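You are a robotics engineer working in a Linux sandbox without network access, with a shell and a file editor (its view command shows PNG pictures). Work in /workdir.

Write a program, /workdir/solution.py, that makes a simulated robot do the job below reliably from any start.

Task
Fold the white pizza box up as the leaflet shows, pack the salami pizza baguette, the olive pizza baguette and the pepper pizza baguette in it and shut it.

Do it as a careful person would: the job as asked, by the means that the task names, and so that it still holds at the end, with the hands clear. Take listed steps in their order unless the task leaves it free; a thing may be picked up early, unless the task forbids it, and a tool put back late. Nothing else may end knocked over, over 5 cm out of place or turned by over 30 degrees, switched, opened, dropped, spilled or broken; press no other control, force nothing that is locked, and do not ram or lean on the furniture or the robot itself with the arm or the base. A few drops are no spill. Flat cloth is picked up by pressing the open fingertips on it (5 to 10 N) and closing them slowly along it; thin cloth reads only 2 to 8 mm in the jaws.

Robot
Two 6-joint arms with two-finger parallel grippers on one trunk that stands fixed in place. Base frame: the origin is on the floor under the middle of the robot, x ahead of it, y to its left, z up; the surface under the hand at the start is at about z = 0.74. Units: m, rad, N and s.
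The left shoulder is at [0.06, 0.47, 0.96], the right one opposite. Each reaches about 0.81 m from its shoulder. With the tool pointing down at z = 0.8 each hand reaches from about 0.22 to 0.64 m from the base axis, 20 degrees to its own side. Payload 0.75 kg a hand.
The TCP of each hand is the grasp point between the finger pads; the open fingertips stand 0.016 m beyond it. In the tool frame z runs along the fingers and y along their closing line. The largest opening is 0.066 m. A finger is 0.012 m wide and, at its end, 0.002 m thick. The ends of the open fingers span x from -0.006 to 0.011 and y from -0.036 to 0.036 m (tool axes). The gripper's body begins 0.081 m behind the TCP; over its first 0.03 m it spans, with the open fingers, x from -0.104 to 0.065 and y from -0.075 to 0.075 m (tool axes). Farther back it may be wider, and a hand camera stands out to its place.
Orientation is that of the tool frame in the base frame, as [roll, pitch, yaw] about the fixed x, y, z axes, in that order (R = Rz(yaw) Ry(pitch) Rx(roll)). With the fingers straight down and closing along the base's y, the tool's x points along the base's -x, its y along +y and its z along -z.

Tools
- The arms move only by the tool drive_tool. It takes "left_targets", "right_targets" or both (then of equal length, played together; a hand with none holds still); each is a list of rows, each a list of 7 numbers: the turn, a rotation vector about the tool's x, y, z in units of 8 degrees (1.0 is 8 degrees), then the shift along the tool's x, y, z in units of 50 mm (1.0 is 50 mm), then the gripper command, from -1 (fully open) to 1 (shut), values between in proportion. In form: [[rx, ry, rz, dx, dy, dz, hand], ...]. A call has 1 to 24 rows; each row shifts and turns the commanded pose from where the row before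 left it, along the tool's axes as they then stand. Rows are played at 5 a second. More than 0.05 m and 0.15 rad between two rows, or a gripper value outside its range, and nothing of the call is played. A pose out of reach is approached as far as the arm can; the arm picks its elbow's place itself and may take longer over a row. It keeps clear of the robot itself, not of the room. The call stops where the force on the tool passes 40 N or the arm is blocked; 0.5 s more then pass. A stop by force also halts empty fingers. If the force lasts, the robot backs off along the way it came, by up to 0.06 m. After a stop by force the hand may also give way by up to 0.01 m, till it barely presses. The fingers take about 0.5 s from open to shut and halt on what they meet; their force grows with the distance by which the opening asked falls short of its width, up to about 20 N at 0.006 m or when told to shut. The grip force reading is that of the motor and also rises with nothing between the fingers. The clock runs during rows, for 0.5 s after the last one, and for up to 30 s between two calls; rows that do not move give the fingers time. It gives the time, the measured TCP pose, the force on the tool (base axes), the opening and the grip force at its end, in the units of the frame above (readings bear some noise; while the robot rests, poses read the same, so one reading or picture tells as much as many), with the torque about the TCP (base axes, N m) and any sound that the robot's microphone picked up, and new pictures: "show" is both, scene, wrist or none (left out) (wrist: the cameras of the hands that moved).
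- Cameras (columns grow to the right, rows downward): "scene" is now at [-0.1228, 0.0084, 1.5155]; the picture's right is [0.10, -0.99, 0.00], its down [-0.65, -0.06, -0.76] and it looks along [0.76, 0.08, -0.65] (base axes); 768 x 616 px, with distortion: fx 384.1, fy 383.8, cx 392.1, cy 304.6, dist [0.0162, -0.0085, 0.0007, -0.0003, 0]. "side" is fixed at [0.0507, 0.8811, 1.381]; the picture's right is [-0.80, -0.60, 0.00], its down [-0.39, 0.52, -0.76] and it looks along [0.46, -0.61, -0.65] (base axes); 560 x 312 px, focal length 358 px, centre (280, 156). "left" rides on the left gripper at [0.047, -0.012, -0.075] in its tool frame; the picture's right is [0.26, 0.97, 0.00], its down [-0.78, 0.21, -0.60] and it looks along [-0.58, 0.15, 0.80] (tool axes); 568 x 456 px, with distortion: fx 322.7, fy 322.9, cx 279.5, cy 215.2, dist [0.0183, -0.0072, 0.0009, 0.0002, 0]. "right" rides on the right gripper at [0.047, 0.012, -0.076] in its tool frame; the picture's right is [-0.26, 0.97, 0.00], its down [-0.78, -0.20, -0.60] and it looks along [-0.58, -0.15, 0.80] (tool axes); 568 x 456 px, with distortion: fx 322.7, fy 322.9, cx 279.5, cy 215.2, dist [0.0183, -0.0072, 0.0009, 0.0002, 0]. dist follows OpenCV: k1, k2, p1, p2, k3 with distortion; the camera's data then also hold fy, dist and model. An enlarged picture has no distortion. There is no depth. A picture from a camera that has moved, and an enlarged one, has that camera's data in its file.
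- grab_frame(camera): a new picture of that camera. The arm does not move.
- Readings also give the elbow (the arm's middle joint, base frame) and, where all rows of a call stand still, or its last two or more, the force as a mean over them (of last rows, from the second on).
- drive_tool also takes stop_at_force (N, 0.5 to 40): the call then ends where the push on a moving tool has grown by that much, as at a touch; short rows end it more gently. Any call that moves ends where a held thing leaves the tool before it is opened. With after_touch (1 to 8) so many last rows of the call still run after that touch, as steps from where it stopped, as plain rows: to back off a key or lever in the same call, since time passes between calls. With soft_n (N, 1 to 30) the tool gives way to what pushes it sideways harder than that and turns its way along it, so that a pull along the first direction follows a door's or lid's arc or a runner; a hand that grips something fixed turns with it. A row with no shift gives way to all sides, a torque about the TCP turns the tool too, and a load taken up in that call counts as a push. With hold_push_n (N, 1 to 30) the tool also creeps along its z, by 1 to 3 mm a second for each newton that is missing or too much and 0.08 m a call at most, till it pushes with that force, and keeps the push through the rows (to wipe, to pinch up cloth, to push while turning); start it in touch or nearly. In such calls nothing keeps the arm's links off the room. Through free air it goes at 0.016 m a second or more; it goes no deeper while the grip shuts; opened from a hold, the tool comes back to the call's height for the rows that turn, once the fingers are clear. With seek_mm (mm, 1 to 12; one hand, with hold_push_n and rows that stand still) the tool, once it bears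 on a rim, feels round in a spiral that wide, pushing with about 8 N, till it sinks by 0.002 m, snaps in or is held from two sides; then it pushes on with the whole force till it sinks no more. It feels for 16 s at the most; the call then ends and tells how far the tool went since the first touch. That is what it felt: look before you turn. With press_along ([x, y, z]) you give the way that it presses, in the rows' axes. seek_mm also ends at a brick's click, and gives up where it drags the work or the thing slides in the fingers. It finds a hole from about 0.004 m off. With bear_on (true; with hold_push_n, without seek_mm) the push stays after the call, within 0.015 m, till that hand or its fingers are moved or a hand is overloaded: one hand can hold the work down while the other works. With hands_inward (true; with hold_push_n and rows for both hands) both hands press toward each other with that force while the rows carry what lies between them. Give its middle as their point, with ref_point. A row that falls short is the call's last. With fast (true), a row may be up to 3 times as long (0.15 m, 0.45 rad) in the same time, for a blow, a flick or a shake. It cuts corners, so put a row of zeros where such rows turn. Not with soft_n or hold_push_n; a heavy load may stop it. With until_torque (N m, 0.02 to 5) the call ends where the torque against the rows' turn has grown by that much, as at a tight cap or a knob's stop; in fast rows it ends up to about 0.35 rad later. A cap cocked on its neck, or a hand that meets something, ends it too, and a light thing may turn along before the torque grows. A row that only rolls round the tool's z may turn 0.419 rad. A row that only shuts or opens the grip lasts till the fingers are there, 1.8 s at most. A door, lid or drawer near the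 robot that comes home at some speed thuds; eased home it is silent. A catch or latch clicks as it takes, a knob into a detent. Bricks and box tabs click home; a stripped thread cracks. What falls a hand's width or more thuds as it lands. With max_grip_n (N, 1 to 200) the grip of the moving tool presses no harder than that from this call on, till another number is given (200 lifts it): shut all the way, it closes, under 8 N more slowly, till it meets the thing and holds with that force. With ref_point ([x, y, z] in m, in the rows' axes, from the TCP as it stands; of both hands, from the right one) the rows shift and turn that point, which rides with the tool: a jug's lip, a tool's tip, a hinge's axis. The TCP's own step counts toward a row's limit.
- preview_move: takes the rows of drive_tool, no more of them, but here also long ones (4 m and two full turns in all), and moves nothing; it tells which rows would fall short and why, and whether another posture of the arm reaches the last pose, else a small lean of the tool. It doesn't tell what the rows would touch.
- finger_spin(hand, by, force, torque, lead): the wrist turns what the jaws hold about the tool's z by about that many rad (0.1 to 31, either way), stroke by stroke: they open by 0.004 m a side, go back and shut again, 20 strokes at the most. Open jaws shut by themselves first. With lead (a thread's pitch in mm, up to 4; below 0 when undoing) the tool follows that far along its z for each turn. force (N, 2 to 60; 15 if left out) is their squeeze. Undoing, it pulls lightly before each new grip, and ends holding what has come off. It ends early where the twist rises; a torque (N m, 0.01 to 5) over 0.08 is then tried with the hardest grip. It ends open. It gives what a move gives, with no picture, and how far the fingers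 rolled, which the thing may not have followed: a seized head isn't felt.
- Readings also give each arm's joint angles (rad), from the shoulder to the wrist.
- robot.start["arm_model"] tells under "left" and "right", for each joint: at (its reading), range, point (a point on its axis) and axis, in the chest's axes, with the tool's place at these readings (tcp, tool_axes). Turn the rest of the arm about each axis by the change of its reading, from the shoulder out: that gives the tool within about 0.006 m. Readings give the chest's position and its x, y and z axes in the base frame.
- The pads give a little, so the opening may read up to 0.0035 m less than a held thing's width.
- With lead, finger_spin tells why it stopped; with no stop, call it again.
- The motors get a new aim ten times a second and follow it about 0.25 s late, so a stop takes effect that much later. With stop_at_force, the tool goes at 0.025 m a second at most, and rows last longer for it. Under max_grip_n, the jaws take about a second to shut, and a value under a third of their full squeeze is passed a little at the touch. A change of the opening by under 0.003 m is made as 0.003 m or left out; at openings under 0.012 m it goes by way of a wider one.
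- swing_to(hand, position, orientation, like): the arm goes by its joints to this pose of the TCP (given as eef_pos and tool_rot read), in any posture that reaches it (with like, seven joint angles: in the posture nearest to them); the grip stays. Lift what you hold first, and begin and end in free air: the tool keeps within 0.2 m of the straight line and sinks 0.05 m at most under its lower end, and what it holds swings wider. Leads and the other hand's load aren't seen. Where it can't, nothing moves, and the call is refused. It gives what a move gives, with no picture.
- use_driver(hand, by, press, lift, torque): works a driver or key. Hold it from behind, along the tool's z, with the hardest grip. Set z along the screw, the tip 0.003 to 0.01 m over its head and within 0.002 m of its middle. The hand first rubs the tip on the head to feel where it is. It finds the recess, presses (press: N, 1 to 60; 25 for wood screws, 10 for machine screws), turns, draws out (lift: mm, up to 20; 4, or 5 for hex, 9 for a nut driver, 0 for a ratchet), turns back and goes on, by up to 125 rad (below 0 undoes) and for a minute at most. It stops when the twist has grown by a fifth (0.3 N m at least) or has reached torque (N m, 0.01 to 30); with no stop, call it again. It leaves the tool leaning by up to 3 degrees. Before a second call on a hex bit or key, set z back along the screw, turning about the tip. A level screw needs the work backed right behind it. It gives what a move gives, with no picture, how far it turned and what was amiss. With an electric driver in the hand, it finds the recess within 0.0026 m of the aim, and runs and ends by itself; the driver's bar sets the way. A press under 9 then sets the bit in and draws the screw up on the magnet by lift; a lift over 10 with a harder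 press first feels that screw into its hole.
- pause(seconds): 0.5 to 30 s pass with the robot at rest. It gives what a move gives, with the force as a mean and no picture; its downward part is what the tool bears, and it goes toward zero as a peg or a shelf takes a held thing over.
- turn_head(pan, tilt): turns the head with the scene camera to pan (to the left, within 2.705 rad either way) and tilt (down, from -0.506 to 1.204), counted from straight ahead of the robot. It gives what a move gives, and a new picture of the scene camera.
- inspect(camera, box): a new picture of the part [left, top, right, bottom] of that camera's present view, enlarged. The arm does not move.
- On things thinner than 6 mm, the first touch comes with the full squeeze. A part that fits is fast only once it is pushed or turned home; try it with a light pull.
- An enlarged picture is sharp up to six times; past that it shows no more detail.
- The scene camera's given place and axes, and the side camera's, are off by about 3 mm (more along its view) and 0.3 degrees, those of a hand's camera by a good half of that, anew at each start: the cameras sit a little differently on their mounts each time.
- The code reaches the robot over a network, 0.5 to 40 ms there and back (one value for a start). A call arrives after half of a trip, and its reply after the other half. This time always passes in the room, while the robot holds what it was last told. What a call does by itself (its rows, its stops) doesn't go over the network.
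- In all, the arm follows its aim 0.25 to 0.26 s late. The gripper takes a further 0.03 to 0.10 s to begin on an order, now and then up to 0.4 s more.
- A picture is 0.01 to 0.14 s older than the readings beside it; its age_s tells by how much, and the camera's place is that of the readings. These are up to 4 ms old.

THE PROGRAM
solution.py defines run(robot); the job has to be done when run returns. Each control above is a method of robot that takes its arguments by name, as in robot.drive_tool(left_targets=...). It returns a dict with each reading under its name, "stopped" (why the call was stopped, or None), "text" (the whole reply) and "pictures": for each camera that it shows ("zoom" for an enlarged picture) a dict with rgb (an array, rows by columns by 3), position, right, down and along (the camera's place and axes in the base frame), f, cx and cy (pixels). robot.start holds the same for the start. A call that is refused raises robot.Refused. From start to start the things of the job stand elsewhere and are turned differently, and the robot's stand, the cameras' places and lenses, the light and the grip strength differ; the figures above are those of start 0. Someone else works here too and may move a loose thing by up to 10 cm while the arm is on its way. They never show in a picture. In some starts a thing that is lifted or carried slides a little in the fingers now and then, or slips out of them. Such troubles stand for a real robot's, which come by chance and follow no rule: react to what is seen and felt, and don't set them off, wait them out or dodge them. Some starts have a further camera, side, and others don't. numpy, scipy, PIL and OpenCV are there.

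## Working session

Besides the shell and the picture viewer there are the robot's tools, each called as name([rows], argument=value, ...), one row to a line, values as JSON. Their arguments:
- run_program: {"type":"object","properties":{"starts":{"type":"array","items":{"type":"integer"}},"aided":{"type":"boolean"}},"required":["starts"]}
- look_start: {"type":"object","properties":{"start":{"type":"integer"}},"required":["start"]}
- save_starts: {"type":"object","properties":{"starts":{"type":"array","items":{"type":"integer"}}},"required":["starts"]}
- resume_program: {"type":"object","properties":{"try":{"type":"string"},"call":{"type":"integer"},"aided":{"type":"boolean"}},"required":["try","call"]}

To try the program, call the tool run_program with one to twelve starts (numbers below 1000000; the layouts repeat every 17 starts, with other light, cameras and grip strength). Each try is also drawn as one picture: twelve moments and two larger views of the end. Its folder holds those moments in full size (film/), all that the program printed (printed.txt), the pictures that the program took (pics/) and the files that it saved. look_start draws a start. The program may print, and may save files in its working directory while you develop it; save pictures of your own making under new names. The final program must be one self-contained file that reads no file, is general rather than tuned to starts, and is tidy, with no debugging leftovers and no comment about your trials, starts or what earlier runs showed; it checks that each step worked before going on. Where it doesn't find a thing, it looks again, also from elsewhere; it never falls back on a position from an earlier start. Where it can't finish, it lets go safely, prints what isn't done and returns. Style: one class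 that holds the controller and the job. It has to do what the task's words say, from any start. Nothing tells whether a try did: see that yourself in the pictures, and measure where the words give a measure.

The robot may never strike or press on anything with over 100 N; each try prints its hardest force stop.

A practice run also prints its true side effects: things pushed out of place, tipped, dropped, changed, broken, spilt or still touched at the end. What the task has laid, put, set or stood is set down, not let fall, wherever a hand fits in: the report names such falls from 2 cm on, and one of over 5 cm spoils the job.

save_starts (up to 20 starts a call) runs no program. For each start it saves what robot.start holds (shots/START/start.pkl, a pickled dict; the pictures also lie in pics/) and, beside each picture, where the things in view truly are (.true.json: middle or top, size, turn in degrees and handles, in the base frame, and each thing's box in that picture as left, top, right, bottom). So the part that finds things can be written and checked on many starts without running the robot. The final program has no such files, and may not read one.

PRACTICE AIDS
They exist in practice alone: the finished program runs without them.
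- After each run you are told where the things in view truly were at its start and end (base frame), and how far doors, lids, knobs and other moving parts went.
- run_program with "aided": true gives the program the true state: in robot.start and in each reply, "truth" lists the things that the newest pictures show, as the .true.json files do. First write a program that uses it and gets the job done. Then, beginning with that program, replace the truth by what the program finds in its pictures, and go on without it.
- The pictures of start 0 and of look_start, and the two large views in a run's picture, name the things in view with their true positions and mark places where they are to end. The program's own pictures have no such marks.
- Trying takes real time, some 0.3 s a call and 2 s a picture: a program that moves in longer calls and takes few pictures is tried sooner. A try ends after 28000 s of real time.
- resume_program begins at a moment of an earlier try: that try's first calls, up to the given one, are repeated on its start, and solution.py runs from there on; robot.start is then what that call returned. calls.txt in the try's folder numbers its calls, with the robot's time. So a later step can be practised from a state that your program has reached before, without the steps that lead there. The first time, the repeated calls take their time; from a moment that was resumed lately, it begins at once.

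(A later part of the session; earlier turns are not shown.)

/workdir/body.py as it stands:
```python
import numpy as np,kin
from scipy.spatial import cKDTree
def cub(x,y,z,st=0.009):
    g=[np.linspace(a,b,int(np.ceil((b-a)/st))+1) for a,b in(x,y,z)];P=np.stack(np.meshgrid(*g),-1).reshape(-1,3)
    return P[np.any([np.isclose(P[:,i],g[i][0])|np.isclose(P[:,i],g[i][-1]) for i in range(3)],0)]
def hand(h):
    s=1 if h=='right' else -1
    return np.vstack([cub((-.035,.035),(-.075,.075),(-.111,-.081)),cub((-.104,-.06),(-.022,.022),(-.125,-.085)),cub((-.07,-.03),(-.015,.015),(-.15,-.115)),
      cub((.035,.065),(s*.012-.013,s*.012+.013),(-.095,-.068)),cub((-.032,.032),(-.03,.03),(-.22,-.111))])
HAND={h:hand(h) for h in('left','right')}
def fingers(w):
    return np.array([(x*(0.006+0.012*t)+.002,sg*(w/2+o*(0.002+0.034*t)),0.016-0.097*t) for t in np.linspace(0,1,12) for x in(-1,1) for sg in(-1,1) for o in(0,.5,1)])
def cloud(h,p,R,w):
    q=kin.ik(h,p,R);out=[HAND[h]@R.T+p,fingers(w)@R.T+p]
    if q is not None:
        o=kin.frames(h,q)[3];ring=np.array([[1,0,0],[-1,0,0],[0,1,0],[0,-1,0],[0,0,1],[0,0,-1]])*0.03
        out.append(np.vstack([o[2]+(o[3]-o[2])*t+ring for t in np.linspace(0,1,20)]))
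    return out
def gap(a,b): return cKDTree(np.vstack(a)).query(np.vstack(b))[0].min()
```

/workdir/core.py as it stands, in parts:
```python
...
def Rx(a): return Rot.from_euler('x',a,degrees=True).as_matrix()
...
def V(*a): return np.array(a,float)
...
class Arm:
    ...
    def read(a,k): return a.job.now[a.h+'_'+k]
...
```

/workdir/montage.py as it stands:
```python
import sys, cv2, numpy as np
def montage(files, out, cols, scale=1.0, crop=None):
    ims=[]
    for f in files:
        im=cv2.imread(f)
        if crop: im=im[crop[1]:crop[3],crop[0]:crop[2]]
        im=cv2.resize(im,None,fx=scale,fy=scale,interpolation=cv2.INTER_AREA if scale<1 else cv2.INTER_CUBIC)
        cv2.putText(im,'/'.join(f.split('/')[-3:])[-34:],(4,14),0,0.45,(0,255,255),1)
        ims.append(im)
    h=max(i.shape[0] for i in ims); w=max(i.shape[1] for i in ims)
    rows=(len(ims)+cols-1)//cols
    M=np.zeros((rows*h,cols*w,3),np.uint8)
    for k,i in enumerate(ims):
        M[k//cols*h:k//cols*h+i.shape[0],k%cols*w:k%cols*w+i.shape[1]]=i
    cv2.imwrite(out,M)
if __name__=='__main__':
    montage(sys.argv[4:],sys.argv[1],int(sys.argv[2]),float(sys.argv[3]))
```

```bash
cd /workdir && cat solution.py && cat dry.py && cat last.sh
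```

```text
import sys; sys.path.insert(0,'/workdir')
from core import *
Q0=Rz(-90)@DOWN;Q1=Rz(90)@DOWN
H=0.0495;DRY='dry' in sys.argv[0]
class J(Core):
    def drag(s,dx):
        a=s.L;Q=Q0
        a.free((-0.02,0.1,0.009),Q,0.0,via=[((-0.02,0.1,0.05),Q,0)]);a.push(a.still(5),6);a.push(a.line([(a.aimed()[0]+s.B.T@V(dx,0,0),None,None)],step=0.006),6);a.rep('drag');a.shift(V(0,0,0.04));s.box()
    def edge(s,sg,Y,th): return V(sg*(0.1065+H*cosd(th)),Y,0.0015+H*sind(th))
    def lift(s,a,sg,Y,phi,top):
        Q=Ry(sg*phi)@Q0;w=0.060;A=V(sg*0.101,Y,0.003)
        a.free(A+V(0,0,0.03),Q,w,pt=finger(-sg,w),via=[(A+V(0,0,0.08),Q,w)],tol=0.002)
        a.go(A,Q,w,pt=finger(-sg,w),step=0.006)
        a.push(a.still(4),6)
        a.push([(*a.toread(A,Q,finger(-sg,max(w,0.052))),w) for w in (0.056,0.052,0.048,0.044,0.044,0.044)],6,max_grip_n=8);a.rep('squeezed')
        pt=finger(-sg,a.width)
        a.push(a.line([(a.aimed(pt)[0],Ry(sg*(phi-top))@Q0,None)],pt,astep=4),6);a.rep('rolled')
        a.play(a.line([(a.aimed(pt)[0]+V(0,0,0.01),Ry(sg*(phi-top+15))@Q0,0.066),(a.aimed(pt)[0]+V(0,0,0.06),Q0,0.066)],pt),max_grip_n=200);a.rep('let go');s.box()
    def scoop(s,a,sg,Y,phi,d,th0):
        Q=Ry(sg*phi)@Q0;w=0.05;pB=finger(sg,w,d);E=s.edge(sg,Y,th0);n=V(sg*cosd(phi),0,-sind(phi))
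        a.free(E+n*0.008-Q[:,2]*0.03,Q,w,pt=pB,tol=0.002)
        a.go(E+n*0.008,Q,w,pt=pB,step=0.008);a.rep('beside')
        poses=[]
        for w in list(np.arange(0.044,0.021,-0.006))+list(np.arange(0.022,0.002,-0.003))+[0,0,0]:
            th=max(th0,90-phi-np.degrees(np.arctan2(max(w-0.003,0),d)))
            poses.append((*a.toread(s.edge(sg,Y,th)+n*max(0,w-0.026)/3,Q,finger(sg,max(w,0.003),d)),w if w>0.012 else 0))
        a.play(poses);a.rep('pinched')
    def bend(s,a,sg,Y,th,d,w=None,pitch=0):
        Q=Ry(sg*(90-th))
        a.go((sg*0.1065,Y,0.004),Q@Rx(pitch)@Q0,w,pt=TIP+(Rx(pitch)@Q0).T@V(0,0,d-H),astep=4)
    def begin(s):
        s.R.free((0.3,-0.25,0.3),DOWN)
        s.head(0.45,0.9);s.box();a=s.L
        s.drag(-0.036)
        a.free((-0.08,0,0.06),Q0,0.062);a.calib()
    def near(s):
        a=s.L;sg=-1;Y=0.075;d=0.022
        s.lift(a,sg,Y,20,62)
        s.scoop(a,sg,Y,20,d,s.ang('left side'));s.box()
    def hold(s):
        b=s.R;th=s.ang('left side');s.th=th;s.tilt=52
        P,Q=s.earpose(0,th)
        b.free(P+V(0,-0.02,0.05),Q,0.04,via=[(P+V(0,-0.10,0.12),Q,0.04)]);s.log(np.degrees(b.joints))
        b.free(P,Q,0.04);b.rep('around')
        a=s.L;a.free((0.118,0.02,0.009),DOWN,0.0,via=[((0.118,0.02,0.06),DOWN,0)]);a.push(a.still(5),12,bear_on=True);a.rep('pressed')
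        b.play(b.still(1,0.025)+b.still(1,0.013)+b.still(3,0));b.rep('pinched')
    def earpose(s,rho,th):
        Q=Ry(th-90);return V(0.1065-0.213*cosd(rho),-0.125,0.0015+0.213*sind(rho))+Q@V(0,0,0.018),Q@Rx(s.tilt)@Q1
    def tip(s):
        b=s.R;arc=lambda r0,r1:[(*s.earpose(r,s.th+0.3*r),None) for r in np.linspace(r0,r1,int(abs(r1-r0)/2.5)+1)[1:]]
        b.path(arc(0,52));b.rep('up')
        b.path(arc(52,27));b.rep('down')
        s.L.shift(V(0.02,0,0.06));s.L.rep('off')
        b.path(arc(27,0));b.rep('down');s.box()
    def far(s):
        a=s.L;sg=1;Y=0.03;d=0.014
        a.free((0.13,Y,0.08),Q0,0.05)
        s.scoop(a,sg,Y,0,d,s.ang('right side'));s.zoom((0.1,0.0,0.03),100)
        s.bend(a,sg,Y,144,d);a.rep('bent');s.zoom((0,0.0,0.03),130);s.pause(20);s.bend(a,sg,Y,82,d);a.play(a.still(2,0.03));a.shift(V(0,0,0.06));a.rep('let go');s.box()
    def again(s):
        a=s.L;b=s.R;sg=-1;Y=0.03;d=0.022
        b.play(b.still(2,0.03));b.shift(V(0,-0.03,0.06));b.free((-0.05,-0.28,0.12),lean(s,'right',(0,-0.2,0),38),0.0);s.box()
        s.pinch(a,sg,Y,d)
        s.bend(a,sg,Y,144,d);a.rep('bent');s.pause(30);s.bend(a,sg,Y,84,d);a.play(a.still(2,0.03));a.shift(V(0,0,0.06));a.rep('let go');s.box()
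    def pinch(s,a,sg,Y,d,Q0=Q0):
        th=s.ang('left side' if sg<0 else 'right side');W=Ry(sg*(90-th));P=V(sg*0.1065,Y,0.0015)+W@V(0,0,H-d)
        a.free(P+W@V(0,0,0.04),W@Q0,0.03,via=[(P+V(0,0,0.07),W@Q0,0.03)]);a.free(P,W@Q0,0.03)
        a.play(a.still(1,0.02)+a.still(1,0.013)+a.still(3,0));a.rep('pinched')
    def anchor(s,X):
        b=s.R;P=V(X,-0.195,0.003);Q=lean(s,'right',P,38)
        b.free(P+V(0,0,0.007),Q,0.0,via=[(P+V(0,0,0.04),Q,0)]);b.push(b.still(5),8,bear_on=True);b.rep('anchor')
    def ear(s,sg,end,pitch):
        a=s.L;k=sg*end;r=0.046;h=0.027
        def pose(al,th,up=0):
            W=Ry(sg*(90-th))@Rz(k*al);return V(sg*0.1065,end*0.1033,0.0015)+W@V(0,end*r,h+up),W@Rx(end*pitch)@(Q0 if k>0 else Q1)
        th=s.ang('left side' if sg<0 else 'right side');al=s.ang(('left' if sg<0 else 'right')+(' front' if end<0 else ' back')+' ear')
        a.free(*pose(al,th,0.035),0.03,via=[(*pose(al,th,0.06),0.03)]);a.free(*pose(al,th),0.03)
        a.play(a.still(1,0.02)+a.still(1,0.013)+a.still(3,0));a.rep('pinched')
        a.path([(*pose(x,85),None) for x in np.arange(5,151,5)]);a.rep('spun');s.pause(20);a.rep('held')
        a.path([(*pose(x,85),None) for x in np.arange(145,79,-5)]);a.play(a.still(2,0.024));a.shift(V(0,0,0.05));a.rep('let go');s.box()
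    def poke(s,sg,end,Q):
        a=s.L;k=sg*end;r=0.04;h=0.05;th=s.ang('left side' if sg<0 else 'right side');pt=TIP-V(0,0,0.02)
        def pose(al,up=0,off=0.009):
            P=V(sg*0.1065,end*0.1033,0.0015)+Ry(sg*(90-th))@Rz(k*al)@V(sg*off,end*r,h);P[2]=h+up
            return P,upright(s,'left',P+V(0,0,-0.02),Q)
        a.free(*pose(0,0.035,0.018),0,via=[(*pose(140,0.06),0),(*pose(0,0.05,0.018),0)],pt=pt);a.free(*pose(0,0,0.018),0,pt=pt);a.rep('beside')
        a.path([(*pose(x),None) for x in np.arange(7,134,9)],pt);a.rep('swept')
        s.pause(20);a.rep('held')
        a.path([(*pose(x),None) for x in np.arange(120,59,-10)]+[(*pose(60,0.045),None),(*pose(140,0.06),None)],pt);a.rep('let go');s.box()
    def backears(s):
        s.anchor(0);s.ear(1,1,0);s.ear(-1,1,0)
    def frontears(s):
        Q=Rx(-27)@Q1;s.poke(1,-1,Q);s.poke(-1,-1,Q);s.zoom((0,0,0.03),130)
    def inner(s,be,at,off):
        d=lambda x:V(0,sind(x),cosd(x))
        return V(0,-0.1065,0.0507)+0.0069*d(min(max(be/2,be-13),90))+at*d(be)+off*d(be-90)
    def rise(s):
        a=s.L;b=s.R;X=-0.075;r=0.088
        tool=lambda P,t=40:upright(s,'right',P,lean(s,'right',P,t))
        b.shift(V(0,0,0.03));s.box();P=V(X,-0.24,0.035);b.free(P,tool(P),0)
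        s.pinch(a,-1,0.035,0.024,Rx(-20)@Q1);Pa,Qa=a.aimed()
        a.shift(V(0.009,0,0.06),step=0.01);a.rep('lifted')
        P=V(X,-0.1065-r,0.009);b.free(P,tool(P),0,via=[(P+V(0,-0.03,0.01),tool(P),0)]);b.rep('under');s.zoom((0,-0.1,0.03),130)
        Pa=V(-0.1065,0.035,0.0015)+Ry(2)@V(0,0,H-0.024);Qa=Ry(2)@Rx(-20)@Q1;a.go(Pa+V(0,0,-0.002),Qa,step=0.01);a.rep('lowered')
        if s.ang('front wall')<5 and not DRY: raise Abort('not under')
        c0=s.c.copy();d=s.B@V(0,-0.09,0)
        for ths in (range(10,50,5),range(50,91,5)):
            L,R=[],[]
            for th in ths:
                s.c=c0+d*(1-cosd(th));P=V(X,-0.1065-r*cosd(th)-0.005*sind(th),0.0015+r*sind(th))
                L.append((*a.toread(Pa+V(0,0,-0.002),Qa,TIP),0));R.append((*b.toread(P,tool(P),TIP),0))
            both(s,L,R);b.rep('raised')
        s.box();s.zoom((0,-0.1,0.03),130)
    def over(s):
        a=s.L;b=s.R;X=-0.075
        tool=lambda P,t=35:upright(s,'right',P,lean(s,'right',P,t))
        for b0 in (0,40,80):
            b.path([(P,tool(P),0) for P in [s.inner(be,0.029,0.005)+V(X,0,0) for be in range(b0+8,b0+41,8)]]);b.rep('over')
        s.zoom((0,-0.1,0.03),130)
    def tuckpose(s,be,up=0,gap=0.004,at=0.041):
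        P=s.inner(be,at,0.0025)+V(0.045,0,up);w=P[1]+0.108+gap
        return (*s.L.toread(P,upright(s,'left',P,Rx(-3)@DOWN),finger(1,w)),w)
    def straddle(s):
        a=s.L;b=s.R;pose=s.tuckpose
        a.play(a.still(2,0.03));a.shift(V(0,0.02,0.07));a.rep('left off');s.box()
        be=s.ang('wall top')+s.ang('inner wall');P=s.inner(be,0.041,0.0025)+V(0.045,0,0);Q=upright(s,'left',P,Rx(-3)@DOWN);w=0.061
        a.free(P+V(0,0,0.035),Q,w,pt=finger(1,w),via=[(P+V(0,0.1,0.07),Q,w)])
        a.play([pose(be,u,0.01) for u in (0.025,0.015,0.007,0)]+[pose(b) for b in np.linspace(be,112,6)[1:]]);a.rep('taken')
        b.shift(V(0,0,0.05));b.shift(V(-0.01,-0.08,0.01));a.rep('alone')
    def tuck(s):
        a=s.L;pose=s.tuckpose
        a.play([pose(b,-0.003) for b in range(116,137,5)]);a.rep('down')
        a.play([pose(b,-0.004,0.002) for b in range(140,161,5)]);a.rep('down')
        a.play([pose(160,-0.004,0.002)]*2);a.rep('down')
        a.play([(*pose(x,0,0)[:2],0) for x in (165,170,175,180,180,180)]);a.rep('squeezed');s.zoom((0,-0.1,0.03),100)
        a.play([(*pose(180,u,0)[:2],0) for u in (0.002,0.004,0.006,0.008,0.008)]);a.rep('eased')
    def rock(s):
        a=s.L;X=0.045
        def pose(r,z):
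            P=V(X,-0.108,z);return P,upright(s,'left',P,Rx(r)@DOWN),0
        for k in range(4):
            for r,z in ((-10,0.013),(3,0.013)):
                a.path([pose(r,z)]*3,finger(-1,a.width),astep=3);a.rep('rock %d'%r);s.log(s.now.get('sound'))
        s.zoom((0,-0.1,0.03),100)
        a.play(a.still(2,0.04));a.shift(V(0,0,0.06));a.rep('let go');s.box();s.zoom((0,-0.1,0.03),100)
    def grasp(s,rho=0,dz=0):
        W=Ry(rho);return V(0.13,0,0)+W@(V(-0.1065,-0.025,0.028)-V(0.13,0,0))+V(0,0,dz),W@Rx(38)@Q1
    def take2(s):
        a=s.L;b=s.R
        a.free((0,0.25,0.16),Rx(-30)@Q0,0)
        P,Q=s.grasp();b.free(P-Q[:,2]*0.05,Q,0.03,via=[(P-Q[:,2]*0.09+V(0,0,0.02),Q,0.03)]);b.free(P,Q,0.03)
        b.play(b.still(1,0.02)+b.still(1,0.013)+b.still(3,0));b.rep('pinched')
        b.carry(0.44,0.14,0);b.rep('carried');s.box()
    def lidup(s):
        a=s.L;b=s.R;X=-0.06;R=0.283;Q=Rx(-35)@Q0
        a.free((X,0.43,0.05),Q,0,via=[((X,0.40,0.12),Q,0)])
        b.path([(*s.grasp(r),None) for r in (3,6,9,12,15)]);b.rep('rolled')
        a.path([((X,0.42,0.025),Q,0),((X,0.41,0.012),Q,0),((X,0.1065+R,0.007),Q,0)],step=0.008);a.rep('under');s.zoom((0,0.25,0.03),170)
        b.path([(*s.grasp(r),None) for r in (12,9,6,3,0)]);b.push(b.still(5),12,bear_on=True);b.rep('down')
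        for t0 in (0,30,60):
            a.path([((X,0.1065+R*cosd(t)+0.004*sind(t),0.007+R*sind(t)),Rx(-35-t/4)@Q0,0) for t in range(t0+3,t0+31,3)]);a.rep('up')
        a.path([((X,0.1065+R*cosd(t)+0.004*sind(t),0.007+R*sind(t)),Rx(-35-t/4)@Q0,0) for t in range(92,101,2)]);a.rep('up');s.zoom((0,0.1,0.1),170)
        s.pause(10)
        a.path([((X,0.1065+R*cosd(t)+0.004*sind(t),0.007+R*sind(t)),Rx(-35-t/4)@Q0,0) for t in range(96,35,-4)]);a.rep('back');s.pause(5);a.rep('back')
def run(robot): staged(J,robot,['begin','near','hold','tip','far','again','backears','frontears','rise','over','straddle','tuck','rock','take2','lidup'])
"""dry run of solution.py on a perfect robot (truth frozen): python3 dry.py [state pickle | start number]"""
import sys,pickle,os,numpy as np,kin,importlib,glob
from scipy.spatial.transform import Rotation as Rot
import body,traceback
worst={}
class Fake:
    class Refused(Exception): pass
    def __init__(s,arg):
        if arg.isdigit():
            s.start=pickle.load(open('/workdir/shots/%s/start.pkl'%arg,'rb'));import json
            s.start['truth']=[t for f in glob.glob('/workdir/shots/%s/pics/*.true.json'%arg) for t in (lambda j:j if isinstance(j,list) else j['things'])(json.load(open(f)))]
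            s.p={h:(np.array(s.start[h+'_eef_pos']),Rot.from_euler('xyz',s.start[h+'_tool_rot']).as_matrix()) for h in('left','right')};s.w={'left':.066,'right':.066};s.t=0;s.truth=s.start['truth']
        else:
            d,l,r,done=pickle.load(open(arg,'rb'));t,a,b=map(float,arg.split('state_')[1][:-4].split('_'))
            s.p={'left':l['sent'],'right':r['sent']};s.w={'left':l['w'],'right':r['w']};s.t=t;s.truth=list(d['T'].values());s.start=s.reply();s.start['left_eef_pos'][0]=a;s.start['right_eef_pos'][1]=b
    def reply(s):
        r={'time_s':s.t,'text':'','stopped':None,'truth':s.truth,'pictures':{}}
        for h,(p,R) in s.p.items():
            q=kin.ik(h,p,R);q=np.zeros(6) if q is None else q
            r.update({h+'_eef_pos':list(p),h+'_tool_rot':list(Rot.from_matrix(R).as_euler('xyz')),h+'_grip_width':max(s.w[h],0.002),h+'_gripper_force':20,h+'_contact_force':[0,0,0],h+'_torque':[0,0,0],h+'_joint angles':list(np.insert(q,2,0))})
        return r
    def drive_tool(s,left_targets=None,right_targets=None,**k):
        for i in range(len(left_targets or right_targets)):
          for h,rows in(('left',left_targets),('right',right_targets)):
            for r in (rows or [])[i:i+1]:
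                p,R=s.p[h];s.p[h]=(p+R@np.array(r[3:6])*.05,R@Rot.from_rotvec(np.radians(8)*np.array(r[:3])).as_matrix());s.w[h]=(1-r[6])*.033
          s.check()
        s.t+=.5+.2*len(left_targets or right_targets);return s.reply()
    def check(s):
        C={h:body.cloud(h,*s.p[h],s.w[h]) for h in s.p};B=np.vstack([C[h][0] for h in C]);A=np.vstack([np.vstack(c) for c in C.values()])
        v={'hands':body.gap(C['left'],C['right']),'table':np.where(B[:,0]>0.27,B[:,2]-.74,1).min(),'platform':np.hypot(np.maximum(A[:,0]-.16,0),np.maximum(A[:,2]-.833,0)).min()}
        t=[t for t in s.truth if t['name']=='baking tray']
        if t: d=np.abs(A[:,:2]-t[0]['centre'][:2]);v['tray']=np.where((d[:,0]<.13)&(d[:,1]<.105),A[:,2]-np.where((d[:,0]<.115)&(d[:,1]<.085),.766,.753),1).min()
        st=[f.name for f in traceback.extract_stack() if f.filename.endswith('solution.py')][1:3]
        for k,x in v.items():
            if x<0.025: worst[(*st,k)]=min(worst.get((*st,k),1),x)
    def __getattr__(s,n): return lambda **k:s.reply()
import core
core.lagmodel=lambda q,way:np.zeros(6);core.Arm.calib=lambda *a,**k:None;core.Core.zoom=lambda *a,**k:None;core.Core.grab=lambda *a,**k:None
_box=core.Core.box
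core.Core.box=lambda s:_box(s) if not s.B[1,0] else None
lo,hi={},{}
_solve=core.Arm.solve
def solve(a,p,R,check=True):
    q=_solve(a,p,R,check)
    if check: lo[a.h]=np.minimum(lo.get(a.h,q),q);hi[a.h]=np.maximum(hi.get(a.h,q),q)
    return q
core.Arm.solve=solve
arg=sys.argv[1]
if not arg.isdigit() and not arg.endswith('.pkl'):
    run,t=arg.split(':');arg=glob.glob('/workdir/runs/%s*/state_%s*.pkl'%(run,t))[0]
os.makedirs('/tmp/dry',exist_ok=True);os.chdir('/tmp/dry')
import solution
solution.run(Fake(arg))
L=open('log.txt').read()
if 'Traceback' in L: print(L[L.index('Traceback'):])
print([l.split()[1] for l in L.split('\n') if l.startswith('==')])
for h in lo: print(h,np.degrees(lo[h]).round(),np.degrees(hi[h]).round())
print(*['%s %.0f;'%('/'.join(k),v*1000) for k,v in worst.items()])
#!/bin/bash
# usage: last.sh [cols] [scale] [first pic] [count]
R=$(ls -d runs/*/ | sort -t/ -k2 -n | tail -1); echo $R
python3 - $R <<'PY'
import sys,re
R=sys.argv[1];calls=[(float(l.split()[1]),l.split()[0]) for l in open(R+'calls.txt') if l[0].isdigit()]
for l in open(R+'log.txt'):
    m=re.match(r'== .* at ([\d.]+)',l)
    if m: l=l.rstrip()+' call '+str([c for t,c in calls if abs(t-float(m[1]))<0.06])+'\n'
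    print(re.sub(r' +',' ',l),end='')
PY
P=$(ls $R/pics/*.png | grep -v /000_ | grep -v scene | tail -n +${3:-1} | head -${4:-12})
[ -n "$P" ] && python3 montage.py m1.png ${1:-4} ${2:-0.6} $P
```

```bash
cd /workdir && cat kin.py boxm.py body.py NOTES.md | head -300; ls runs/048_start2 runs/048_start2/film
```

```text
import numpy as np
from scipy.spatial.transform import Rotation as Rot
def rot(axis,a):
    c,s=np.cos(a),np.sin(a)
    return {0:np.array([[1,0,0],[0,c,-s],[0,s,c]]),1:np.array([[c,0,s],[0,1,0],[-s,0,c]]),2:np.array([[c,-s,0],[s,c,0],[0,0,1]])}[axis]
L1,A1,L2,L3=0.30585,0.1958,0.300,0.1997
SH={'left':np.array([0.06,0.47,0.96]),'right':np.array([0.06,-0.47,0.96])}
SG={'left':-1,'right':1}
T0=np.array([[0,0,1],[0,1,0],[-1,0,0.]])  # tool axes in the hand link: z forward, x down
def frames(h,q):
    s=SG[h]; q=[q[0],q[1],q[3],q[4],q[5],q[6]] if len(q)==7 else q
    R0=rot(2,s*q[0]);R1=R0@rot(1,q[1]+A1-np.pi/2);e=SH[h]+R1[:,0]*L1
    R2=R0@rot(1,q[1]+q[2]-np.pi/2);w=e+R2[:,0]*L2
    R3=R2@rot(0,s*q[3]);R4=R3@rot(1,q[4]);R5=R4@rot(0,s*q[5])
    p=w+R5[:,0]*L3
    axes=[np.array([0,0,s*1.]),R0[:,1],R0[:,1],s*R2[:,0],R3[:,1],s*R4[:,0]]
    pts=[SH[h],SH[h],e,w,w,w]
    return p,R5@T0,np.array(axes),np.array(pts)
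def fk(h,q): return frames(h,q)[:2]
def jac(h,q):
    p,R,a,o=frames(h,q); return np.vstack([np.cross(a,p-o).T,a.T])
def ik(h,p,R,flip=False):
    s=SG[h];w=np.array(p)-L3*R[:,2]-SH[h];r=np.hypot(w[0],w[1]);d=np.linalg.norm(w)
    if d>L1+L2: return None
    hd=np.arctan2(w[1],w[0]);el=np.arctan2(w[2],r)
    up=el+np.arccos((L1*L1+d*d-L2*L2)/(2*L1*d));fo=el-np.arccos((L2*L2+d*d-L1*L1)/(2*L2*d))
    q1=np.pi/2-up-A1;q2=-fo+np.pi/2-q1
    M=(rot(2,hd)@rot(1,-fo)).T@R@T0.T
    b=np.arccos(np.clip(M[0,0],-1,1));a=np.arctan2(M[1,0],-M[2,0]);c=np.arctan2(M[0,1],M[0,2])
    if flip: b=-b;a=(a+2*np.pi)%(2*np.pi)-np.pi;c=(c+2*np.pi)%(2*np.pi)-np.pi
    return np.array([s*hd,q1,q2,s*a,b,s*c])
if __name__=='__main__':
    for h,q,p,r in [('left',[0.478, 0.215, 0.0, 1.522, 0.0, 1.417, 0.476],[0.429, 0.2788, 0.9911],[3.135, -0.01, 3.141]),('right',[0.874, 1.148, 0.0, 0.461, 0.517, 1.475, 0.852],[0.3761, 0.0612, 0.8438],[2.751, -0.348, -3.086]),('left',[-0.49, -0.108, 0.0, 1.735, 0.014, 1.518, -0.49],[0.3488, 0.6209, 1.048],[-3.126, 0.004, -3.139])]:
        P,R=fk(h,q);Q=Rot.from_euler('xyz',r).as_matrix();print(P-p,Rot.from_matrix(R@Q.T).as_rotvec(),ik(h,p,Q))
import numpy as np, cv2
from scipy.spatial.transform import Rotation as Rot
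T=0.003
def mirror(half): return half+[(-x,y) for x,y in half[::-1]]
def flipx(p): return [(-x,y) for x,y in p[::-1]]
SIDE=[(.1065,-.1045),(.156,-.1045),(.156,.1045),(.1065,.1045)]
FEAR=[(.110,-.164),(.1445,-.164),(.1545,-.1445),(.1545,-.1033),(.110,-.1033)]
BEAR=[(.110,.1033),(.1545,.1033),(.1545,.140),(.1445,.1595),(.110,.1595)]
WING=[(.1015,.1625),(.110,.164),(.121,.172),(.131,.184),(.1433,.206),(.1433,.3365),(.1015,.352)]
# name: parent, pivot, axis, outline (counter-clockwise seen from the inside face)
PANELS={
 'bottom':(None,None,None,mirror([(.1065,-.1065),(.1065,.1065)])),
 'right side':('bottom',(.1065,0),(0,-1),SIDE),
 'left side':('bottom',(-.1065,0),(0,1),flipx(SIDE)),
 'right front ear':('right side',(0,-.1033),(-1,0),FEAR),
 'left front ear':('left side',(0,-.1033),(-1,0),flipx(FEAR)),
 'right back ear':('right side',(0,.1033),(1,0),BEAR),
 'left back ear':('left side',(0,.1033),(1,0),flipx(BEAR)),
 'front wall':('bottom',(0,-.1065),(-1,0),mirror([(.108,-.1567),(.108,-.1065)])),
 'wall top':('front wall',(0,-.1557),(-1,0),mirror([(.1035,-.1626),(.1035,-.1557)])),
 'inner wall':('wall top',(0,-.1626),(-1,0),mirror([(.043,-.2105),(.045,-.2135),(.077,-.2135),(.079,-.2105),(.101,-.2105),(.1035,-.1626)])),
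 'back wall':('bottom',(0,.1065),(1,0),mirror([(.107,.1065),(.107,.1559)])),
 'lid':('back wall',(0,.1559),(1,0),mirror([(.103,.1559),(.103,.359)])),
 'right lid wing':('lid',(.1015,0),(0,-1),WING),
 'left lid wing':('lid',(-.1015,0),(0,1),flipx(WING)),
 'lid flap':('lid',(0,.3575),(1,0),mirror([(.0965,.3575),(.086,.3995)])),
}
SLOTS=[[(.0415,-.1025),(.078,-.1025),(.078,-.0985),(.0415,-.0985)]];SLOTS.append(flipx(SLOTS[0]))
def panel_frames(ang):
    F={}
    for n,(par,piv,ax,_) in PANELS.items():
        if par is None: F[n]=(np.eye(3),np.array([0,0,T/2]));continue
        R0,t0=F[par];R=Rot.from_rotvec(np.r_[ax,0]*np.radians(ang.get(n,0))).as_matrix();p=np.r_[piv,0]
        F[n]=(R0@R,t0+R0@(p-R@p))
    return F
def flat_outline(step=0.004):
    pts=[];nrm=[]
    polys=[np.array(v[3]) for v in PANELS.values()]
    def inside(p): return any(cv2.pointPolygonTest((q*1e4).astype('f4'),tuple((p*1e4).astype(float)),False)>=0 for q in polys)
    for poly,hole in [(q,0) for q in polys]+[(np.array(s)[::-1],1) for s in SLOTS]:
        for a,b in zip(poly,np.roll(poly,-1,0)):
            L=np.linalg.norm(b-a);t=(b-a)/L;n=np.array([t[1],-t[0]]);k=max(1,int(L/step))
            if L<0.005: continue
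            for s in (np.arange(k)+.5)/k:
                p=a+(b-a)*s
                if hole or not inside(p+n*0.001): pts.append(np.r_[p,T]);nrm.append(np.r_[n,0])
    return np.array(pts),np.array(nrm)
def cam_pose(pic): return np.array(pic['position'],float),np.array([pic['right'],pic['down'],pic['along']],float).T
def project(pic,P,pose=None):
    c,R=pose if pose is not None else cam_pose(pic)
    d=(np.asarray(P)-c)@R;z=np.maximum(d[...,2],1e-3);x,y=d[...,0]/z,d[...,1]/z
    if pic.get('dist') is not None:
        k1,k2,p1,p2,k3=pic['dist'];r=np.minimum(x*x+y*y,2.0);g=1+k1*r+k2*r*r+k3*r**3
        x,y=x*g+2*p1*x*y+p2*(r+2*x*x),y*g+p1*(r+2*y*y)+2*p2*x*y
    return np.stack([pic['cx']+pic['f']*x,pic['cy']+pic.get('fy',pic['f'])*y],-1)
def true_box(T_):
    c=np.array(T_['white pizza box']['centre']);A=[];B=[]
    P={'left side':(-.1065,0),'right side':(.1065,0),'front wall':(0,-.1065),'back wall':(0,.1065)}
    A=[(0,0)];B=[c[:2]]
    for n,p in P.items():
        if 'white pizza box '+n in T_: A.append(p);B.append(T_['white pizza box '+n]['pivot'][:2])
    A=np.array(A);B=np.array(B);a=A-A.mean(0);b=B-B.mean(0)
    yaw=np.arctan2((a[:,0]*b[:,1]-a[:,1]*b[:,0]).sum(),(a*b).sum()) if len(A)>2 else np.radians(T_['white pizza box']['yaw'])
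    R=Rot.from_euler('z',yaw).as_matrix()
    return np.r_[B.mean(0)-R[:2,:2]@A.mean(0),0.74],R
import numpy as np,kin
from scipy.spatial import cKDTree
def cub(x,y,z,st=0.009):
    g=[np.linspace(a,b,int(np.ceil((b-a)/st))+1) for a,b in(x,y,z)];P=np.stack(np.meshgrid(*g),-1).reshape(-1,3)
    return P[np.any([np.isclose(P[:,i],g[i][0])|np.isclose(P[:,i],g[i][-1]) for i in range(3)],0)]
def hand(h):
    s=1 if h=='right' else -1
    return np.vstack([cub((-.035,.035),(-.075,.075),(-.111,-.081)),cub((-.104,-.06),(-.022,.022),(-.125,-.085)),cub((-.07,-.03),(-.015,.015),(-.15,-.115)),
      cub((.035,.065),(s*.012-.013,s*.012+.013),(-.095,-.068)),cub((-.032,.032),(-.03,.03),(-.22,-.111))])
HAND={h:hand(h) for h in('left','right')}
def fingers(w):
    return np.array([(x*(0.006+0.012*t)+.002,sg*(w/2+o*(0.002+0.034*t)),0.016-0.097*t) for t in np.linspace(0,1,12) for x in(-1,1) for sg in(-1,1) for o in(0,.5,1)])
def cloud(h,p,R,w):
    q=kin.ik(h,p,R);out=[HAND[h]@R.T+p,fingers(w)@R.T+p]
    if q is not None:
        o=kin.frames(h,q)[3];ring=np.array([[1,0,0],[-1,0,0],[0,1,0],[0,-1,0],[0,0,1],[0,0,-1]])*0.03
        out.append(np.vstack([o[2]+(o[3]-o[2])*t+ring for t in np.linspace(0,1,20)]))
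    return out
def gap(a,b): return cKDTree(np.vstack(a)).query(np.vstack(b))[0].min()
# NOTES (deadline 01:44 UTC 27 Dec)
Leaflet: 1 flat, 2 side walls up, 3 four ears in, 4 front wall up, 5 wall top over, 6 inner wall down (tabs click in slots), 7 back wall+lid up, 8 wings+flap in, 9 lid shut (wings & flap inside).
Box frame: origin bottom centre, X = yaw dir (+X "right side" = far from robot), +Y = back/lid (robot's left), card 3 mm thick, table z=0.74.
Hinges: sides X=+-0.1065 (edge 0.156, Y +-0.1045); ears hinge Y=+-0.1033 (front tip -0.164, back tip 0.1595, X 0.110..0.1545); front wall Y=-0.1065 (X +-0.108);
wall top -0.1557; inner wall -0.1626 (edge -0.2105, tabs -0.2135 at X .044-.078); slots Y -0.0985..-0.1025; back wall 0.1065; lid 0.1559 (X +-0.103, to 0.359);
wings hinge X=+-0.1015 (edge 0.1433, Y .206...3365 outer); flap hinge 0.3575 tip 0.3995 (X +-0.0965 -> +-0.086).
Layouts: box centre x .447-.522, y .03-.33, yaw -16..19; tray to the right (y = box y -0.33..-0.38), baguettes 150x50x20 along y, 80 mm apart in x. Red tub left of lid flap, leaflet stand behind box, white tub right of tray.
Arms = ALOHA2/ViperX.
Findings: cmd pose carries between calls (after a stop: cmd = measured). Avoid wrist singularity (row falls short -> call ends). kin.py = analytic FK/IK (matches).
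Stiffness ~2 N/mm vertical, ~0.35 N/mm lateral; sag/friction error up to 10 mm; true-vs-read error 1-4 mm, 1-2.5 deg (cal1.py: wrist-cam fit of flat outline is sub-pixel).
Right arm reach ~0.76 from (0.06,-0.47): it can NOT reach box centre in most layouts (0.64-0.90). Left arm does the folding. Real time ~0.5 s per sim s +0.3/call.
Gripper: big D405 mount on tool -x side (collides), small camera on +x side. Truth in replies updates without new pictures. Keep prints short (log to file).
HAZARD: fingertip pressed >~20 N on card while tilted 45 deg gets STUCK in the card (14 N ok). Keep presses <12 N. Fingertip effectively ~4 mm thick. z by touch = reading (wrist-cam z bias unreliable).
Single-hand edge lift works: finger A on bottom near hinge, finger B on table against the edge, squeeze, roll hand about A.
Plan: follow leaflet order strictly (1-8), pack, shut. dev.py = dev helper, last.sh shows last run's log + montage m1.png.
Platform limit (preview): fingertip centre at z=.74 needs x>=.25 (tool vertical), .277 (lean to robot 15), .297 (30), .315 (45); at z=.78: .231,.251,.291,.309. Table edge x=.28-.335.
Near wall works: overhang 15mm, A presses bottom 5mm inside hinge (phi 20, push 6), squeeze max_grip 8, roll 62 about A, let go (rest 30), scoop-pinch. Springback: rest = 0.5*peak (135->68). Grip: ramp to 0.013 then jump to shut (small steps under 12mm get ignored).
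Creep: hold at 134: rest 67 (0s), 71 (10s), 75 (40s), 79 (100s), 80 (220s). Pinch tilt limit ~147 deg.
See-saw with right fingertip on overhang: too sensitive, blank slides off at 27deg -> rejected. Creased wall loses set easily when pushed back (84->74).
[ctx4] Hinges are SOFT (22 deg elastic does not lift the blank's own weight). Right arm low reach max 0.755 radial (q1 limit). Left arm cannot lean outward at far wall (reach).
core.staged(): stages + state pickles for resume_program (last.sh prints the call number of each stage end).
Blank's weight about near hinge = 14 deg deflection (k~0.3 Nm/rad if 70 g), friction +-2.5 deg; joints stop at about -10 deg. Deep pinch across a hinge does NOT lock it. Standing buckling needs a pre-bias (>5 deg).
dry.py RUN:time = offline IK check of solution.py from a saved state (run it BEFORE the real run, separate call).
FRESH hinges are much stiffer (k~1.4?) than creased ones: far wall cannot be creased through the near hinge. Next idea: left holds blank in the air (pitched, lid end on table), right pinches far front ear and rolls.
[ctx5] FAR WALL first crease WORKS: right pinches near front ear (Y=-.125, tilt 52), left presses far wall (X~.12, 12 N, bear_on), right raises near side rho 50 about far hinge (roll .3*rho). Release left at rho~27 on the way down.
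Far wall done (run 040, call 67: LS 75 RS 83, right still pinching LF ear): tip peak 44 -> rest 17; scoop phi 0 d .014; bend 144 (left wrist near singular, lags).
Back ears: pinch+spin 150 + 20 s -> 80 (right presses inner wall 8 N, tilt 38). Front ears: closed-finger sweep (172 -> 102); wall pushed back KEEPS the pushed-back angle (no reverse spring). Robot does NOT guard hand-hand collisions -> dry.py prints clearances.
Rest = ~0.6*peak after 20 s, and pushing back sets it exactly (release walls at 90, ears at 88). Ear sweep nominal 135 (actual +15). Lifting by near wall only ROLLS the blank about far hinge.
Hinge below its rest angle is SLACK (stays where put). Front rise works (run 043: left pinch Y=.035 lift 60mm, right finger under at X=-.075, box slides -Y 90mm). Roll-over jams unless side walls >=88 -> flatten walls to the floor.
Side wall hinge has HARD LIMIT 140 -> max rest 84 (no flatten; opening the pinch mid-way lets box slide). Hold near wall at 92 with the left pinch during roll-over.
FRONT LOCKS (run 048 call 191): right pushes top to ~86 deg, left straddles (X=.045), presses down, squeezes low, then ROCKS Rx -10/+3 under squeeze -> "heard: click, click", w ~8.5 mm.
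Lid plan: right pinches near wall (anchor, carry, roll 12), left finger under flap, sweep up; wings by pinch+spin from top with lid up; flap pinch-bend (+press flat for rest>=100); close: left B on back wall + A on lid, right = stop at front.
runs/048_start2:
calls.txt
film
film.png
log.txt
pics
printed.txt
solution.py
state_452.7_0.5107_0.0546.pkl

runs/048_start2/film:
00_413s.png
01_413s.png
02_413s.png
03_436s.png
04_436s.png
05_436s.png
06_436s.png
07_436s.png
08_436s.png
09_453s.png
10_453s.png
11_453s.png
```

View /workdir/start0/pics/000_scene.png

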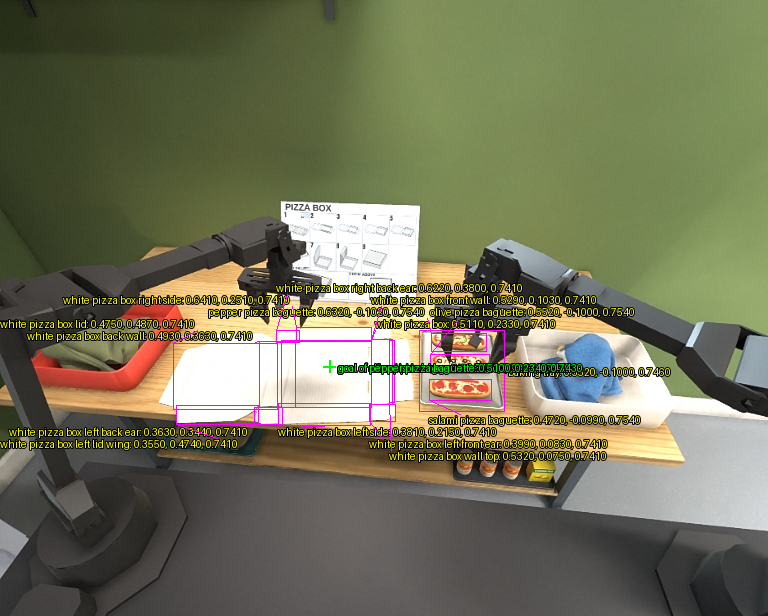

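View /workdir/runs/048_start2/film/11_453s.png

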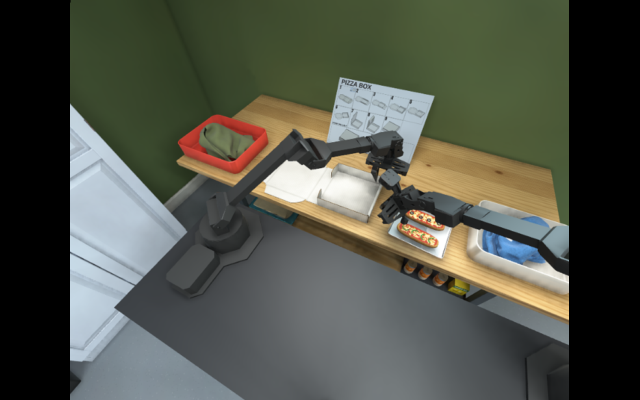

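```bash
cd /workdir && cat runs/048_start2/log.txt | cut -c1-260 | tail -20; cat lay.py; python3 -c "
import pickle
d,l,r,done=pickle.load(open('runs/048_start2/state_452.7_0.5107_0.0546.pkl','rb'))
for k,v in d['T'].items(): print(k,{a:b for a,b in v.items() if a in('centre','size','yaw','now','top')})
"
```

```text
resume (0.12000000000002634, '/workdir/runs/047_start2/state_436.5_0.5137_0.0548.pkl')
rock -10 | t 438 y- [  46.8 -113.1   26.5] y+ [ 47.  -92.9  22.6] w 20.6 gf 23.0 e [ 1.9 -4.7 13.3] F [ 12.2 -11.8   1.9] | box 1 -4 6 y1 t2 LS 89 RS 89 LF 92 LB 80 RB 80 FW 91 WT 81 IW 84 BW 2
None
rock 3 | t 440 y- [  46.2 -102.8   17.6] y+ [ 46.1 -94.4  17.7] w 8.4 gf 18.3 e [ 1.2 -0.9  4.4] F [-14.5  13.    3.4] | box -1 6 2 y1 t0 LS 88 RS 88 LF 90 LB 80 RB 80 FW 90 WT 70 IW 110 BW -1
None
   text: heard: click, click
rock -10 | t 441 y- [  50.5 -107.7   22.4] y+ [ 50.5 -97.8  20.6] w 10.1 gf 21.9 e [5.5 1.1 9.2] F [ 14.  -10.   -0.2] | box 2 1 4 y2 t1 LS 89 RS 89 LF 90 LB 80 RB 80 FW 90 WT 80 IW 101 BW 1
None
rock 3 | t 443 y- [  45.9 -107.4   17. ] y+ [ 45.8 -98.9  17.1] w 8.5 gf 18.6 e [ 0.8 -0.2  3.9] F [-14.4  12.5   0.9] | box -1 1 2 y1 t0 LS 89 RS 89 LF 90 LB 80 RB 80 FW 90 WT 80 IW 101 BW -1
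None
rock -10 | t 445 y- [  48.1 -109.2   23.5] y+ [ 48.1 -99.5  21.7] w 9.9 gf 21.7 e [ 3.1 -0.5 10.4] F [ 12.4 -11.    0.3] | box 1 -0 5 y1 t2 LS 89 RS 89 LF 90 LB 80 RB 80 FW 90 WT 80 IW 100 BW 2
None
rock 3 | t 447 y- [  45.9 -108.    16.7] y+ [ 45.8 -99.5  16.8] w 8.5 gf 18.8 e [ 0.8 -0.7  3.6] F [-15.   13.6   0.9] | box -1 1 3 y1 t1 LS 89 RS 89 LF 90 LB 80 RB 80 FW 90 WT 80 IW 100 BW -1
None
rock -10 | t 448 y- [  48.1 -109.8   23.4] y+ [  48.2 -100.    21.6] w 9.9 gf 21.6 e [ 3.1 -1.1 10.3] F [ 11.3 -10.1   0.6] | box 1 -1 5 y1 t2 LS 89 RS 89 LF 90 LB 80 RB 80 FW 90 WT 81 IW 100 BW 2
None
rock 3 | t 450 y- [  44.9 -107.5   16.8] y+ [ 44.9 -99.   16.9] w 8.5 gf 18.8 e [-0.1 -0.2  3.7] F [-14.8  12.7   0.2] | box -2 1 3 y1 t1 LS 89 RS 89 LF 90 LB 80 RB 80 FW 90 WT 81 IW 100 BW -1
None
let go | t 453 y- [  44.8 -124.    77.8] y+ [ 44.8 -84.5  78.2] w 39.5 gf 0.0 e [-0.2 -1.2  4.9] F [-1.9  2.1 -5. ] | box -2 -0 2 y1 t0 LS 89 RS 89 LF 90 LB 80 RB 80 FW 90 WT 81 IW 98
== rock done at 452.7
from core import *
# box x,y,yaw; tray x,y
LAY=[(.511,.233,8,.552,-.10),(.499,.318,11,.431,-.033),(.461,.281,-3,.456,-.097),(.459,.186,-13,.515,-.174),(.505,.224,-8,.496,-.108),(.474,.236,-10,.546,-.12),(.462,.227,19,.494,-.113),(.522,.278,-16,.507,-.059),(.473,.233,12,.484,-.128),(.447,.224,11,.454,-.112),(.466,.331,-5,.477,-.018),(.463,.219,-2,.493,-.123),(.452,.034,-3,.518,-.308),(.509,.272,13,.493,-.071),(.447,.131,-8,.521,-.216),(.498,.267,-2,.544,-.071),(.447,.169,-2,.543,-.168)]
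Q0=Rz(-90)@DOWN;Q1=Rz(90)@DOWN
white pizza box {'centre': [0.46, 0.201, 0.742], 'size': [0.213, 0.213, 0.003], 'yaw': 1.0}
salami pizza baguette {'centre': [0.536, -0.107, 0.754], 'size': [0.15, 0.05, 0.02], 'yaw': 87.0}
white pizza box inside {'top': [0.46, 0.203, 0.743], 'size': [0.186, 0.176], 'yaw': 1.0}
olive pizza baguette {'centre': [0.456, -0.097, 0.754], 'size': [0.15, 0.05, 0.02], 'yaw': 85.0}
pepper pizza baguette {'centre': [0.377, -0.086, 0.754], 'size': [0.15, 0.05, 0.02], 'yaw': 83.0}
white pizza box left side {'centre': [0.353, 0.2, 0.766], 'now': 88.9}
white pizza box front wall {'centre': [0.461, 0.095, 0.766], 'now': 89.5}
white pizza box left front ear {'centre': [0.384, 0.097, 0.767], 'now': 89.6}
white pizza box wall top {'centre': [0.461, 0.098, 0.791], 'now': 80.9}
white pizza box left back ear {'centre': [0.379, 0.308, 0.767], 'now': 80.4}
white pizza box back wall {'centre': [0.459, 0.333, 0.742], 'now': -0.2}
baking tray {'centre': [0.456, -0.097, 0.746], 'size': [0.2, 0.25, 0.012], 'yaw': 85.0}
white pizza box inner wall {'centre': [0.461, 0.102, 0.768], 'now': 98.2}
white pizza box right side {'centre': [0.567, 0.203, 0.766], 'now': 88.9}
white pizza box right front ear {'centre': [0.542, 0.104, 0.768], 'now': 97.9}
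white pizza box right back ear {'centre': [0.539, 0.31, 0.767], 'now': 80.5}
blue t-shirt {'centre': [0.49, -0.395, 0.779]}
white tub {'centre': [0.481, -0.405, 0.777], 'size': [0.3, 0.23, 0.075], 'yaw': -90.0}
white pizza box lid {'centre': [0.459, 0.459, 0.741], 'now': 0.0}
white pizza box left lid wing {'centre': [0.338, 0.46, 0.742], 'now': 0.4}
white pizza box right lid wing {'centre': [0.596, 0.543, 0.742], 'now': 1.2}
box leaflet {'centre': [0.83, 0.234, 0.873], 'size': [0.42, 0.193, 0.265], 'yaw': -88.0}
```

```bash
cd /workdir && python3 - <<'E'
s=open('solution.py').read()
s=s.replace("V(-0.1065,-0.025,0.028)-V(0.13,0,0))+V(0,0,dz),W@Rx(38)@Q1","V(-0.1065,-0.04,0.028)-V(0.13,0,0))+V(0,0,dz),W@Rx(47)@Q1")
open('solution.py','w').write(s)
E
python3 dry.py 048:452.7
```

```text
['take2', 'lidup']
left [ -40.   -0.   54.   -2.   48. -145.] [ 39.  50. 113.  64.  90.  36.]
right [ 54.  36.  38.  14.  24. -95.] [ 58.  64.  83.  72.  53. -20.]
```

resume_program(try="048_start2", call=191, aided=true)

```text
start 2: the program ran to its end; ended at 513 s after 31 calls; force stops 0; side effects: pizza carton left side is still touched; pizza carton roll is still touched; picture: runs/049_start2/film.png
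truly, at the start (base frame, m): white pizza box middle [0.461, 0.281, 0.741], turned -3.0 degrees; salami pizza baguette middle [0.536, -0.107, 0.754], turned 87.0 degrees; white pizza box inside top [0.461, 0.283, 0.743], turned -3.0 degrees; olive pizza baguette middle [0.456, -0.097, 0.754], turned 85.0 degrees; pepper pizza baguette middle [0.377, -0.086, 0.754], turned 83.0 degrees; white pizza box left side middle [0.33, 0.287, 0.741], turned to 0.0 degrees (shut 90.0, open 0.0); white pizza box front wall middle [0.455, 0.15, 0.741], turned to -0.0 degrees (shut 90.0, open 0.0); white pizza box left front ear middle [0.324, 0.155, 0.741], turned to -0.0 degrees (shut 90.0, open 0.0); white pizza box wall top middle [0.454, 0.122, 0.741], turned to -0.0 degrees (shut 90.0, open 0.0); white pizza box left back ear middle [0.336, 0.418, 0.741], turned to 0.0 degrees (shut 90.0, open 0.0); white pizza box back wall middle [0.467, 0.412, 0.741], turned to 0.0 degrees (shut 90.0, open 0.0); baking tray middle [0.456, -0.097, 0.746], turned 85.0 degrees; white pizza box inner wall middle [0.453, 0.095, 0.741], turned to 0.0 degrees (shut 90.0, open 0.0); white pizza box right side middle [0.592, 0.275, 0.741], turned to 0.0 degrees (shut 90.0, open 0.0); white pizza box right front ear middle [0.586, 0.143, 0.741], turned to -0.0 degrees (shut 90.0, open 0.0); white pizza box right back ear middle [0.598, 0.406, 0.741], turned to 0.0 degrees (shut 90.0, open 0.0)
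truly, at the end (base frame, m): white pizza box middle [0.433, 0.149, 0.749], turned 4.0 degrees; salami pizza baguette middle [0.536, -0.107, 0.754], turned 87.0 degrees; white pizza box inside top [0.433, 0.151, 0.751], turned 4.0 degrees; olive pizza baguette middle [0.456, -0.097, 0.754], turned 85.0 degrees; pepper pizza baguette middle [0.377, -0.086, 0.754], turned 83.0 degrees; white pizza box left side middle [0.326, 0.142, 0.769], turned to 88.8 degrees (shut 90.0, open 0.0); white pizza box left front ear middle [0.362, 0.04, 0.768], turned to 89.6 degrees (shut 90.0, open 0.0); white pizza box inner wall middle [0.439, 0.049, 0.773], turned to 96.4 degrees (shut 90.0, open 0.0); white pizza box wall top middle [0.438, 0.045, 0.796], turned to 82.7 degrees (shut 90.0, open 0.0); white pizza box front wall middle [0.439, 0.042, 0.771], turned to 89.3 degrees (shut 90.0, open 0.0); white pizza box left back ear middle [0.345, 0.251, 0.773], turned to 80.6 degrees (shut 90.0, open 0.0); white pizza box lid flap middle [0.408, 0.527, 0.765], turned to 0.8 degrees (shut 90.0, open 0.0); white pizza box lid middle [0.416, 0.406, 0.757], turned to 4.0 degrees (shut 90.0, open 0.0); white pizza box back wall middle [0.425, 0.28, 0.752], turned to -2.0 degrees (shut 90.0, open 0.0); white pizza box left lid wing middle [0.295, 0.401, 0.752], turned to 0.3 degrees (shut 90.0, open 0.0); white pizza box right side middle [0.539, 0.156, 0.78], turned to 88.8 degrees (shut 90.0, open 0.0)
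truly, parts that move: white pizza box left side turns from 90 (shut) to 0 (open) degrees: 0 at the start, 0 to 89.5 on the way, 88.8 at the end; white pizza box front wall turns from 90 (shut) to 0 (open) degrees: -0 at the start, -0 to 90.6 on the way, 89.3 at the end; white pizza box left front ear turns from 90 (shut) to 0 (open) degrees: -0 at the start, -0 to 92 on the way, 89.6 at the end; white pizza box wall top turns from 90 (shut) to 0 (open) degrees: -0 at the start, -0 to 86.8 on the way, 82.7 at the end; white pizza box left back ear turns from 90 (shut) to 0 (open) degrees: 0 at the start, 0 to 80.6 on the way, 80.6 at the end; white pizza box back wall turns from 90 (shut) to 0 (open) degrees: 0 at the start, -2 to 17.3 on the way, -2 at the end; white pizza box inner wall turns from 90 (shut) to 0 (open) degrees: 0 at the start, 0 to 109.7 on the way, 96.4 at the end; white pizza box right side turns from 90 (shut) to 0 (open) degrees: 0 at the start, 0 to 89.4 on the way, 88.8 at the end
```

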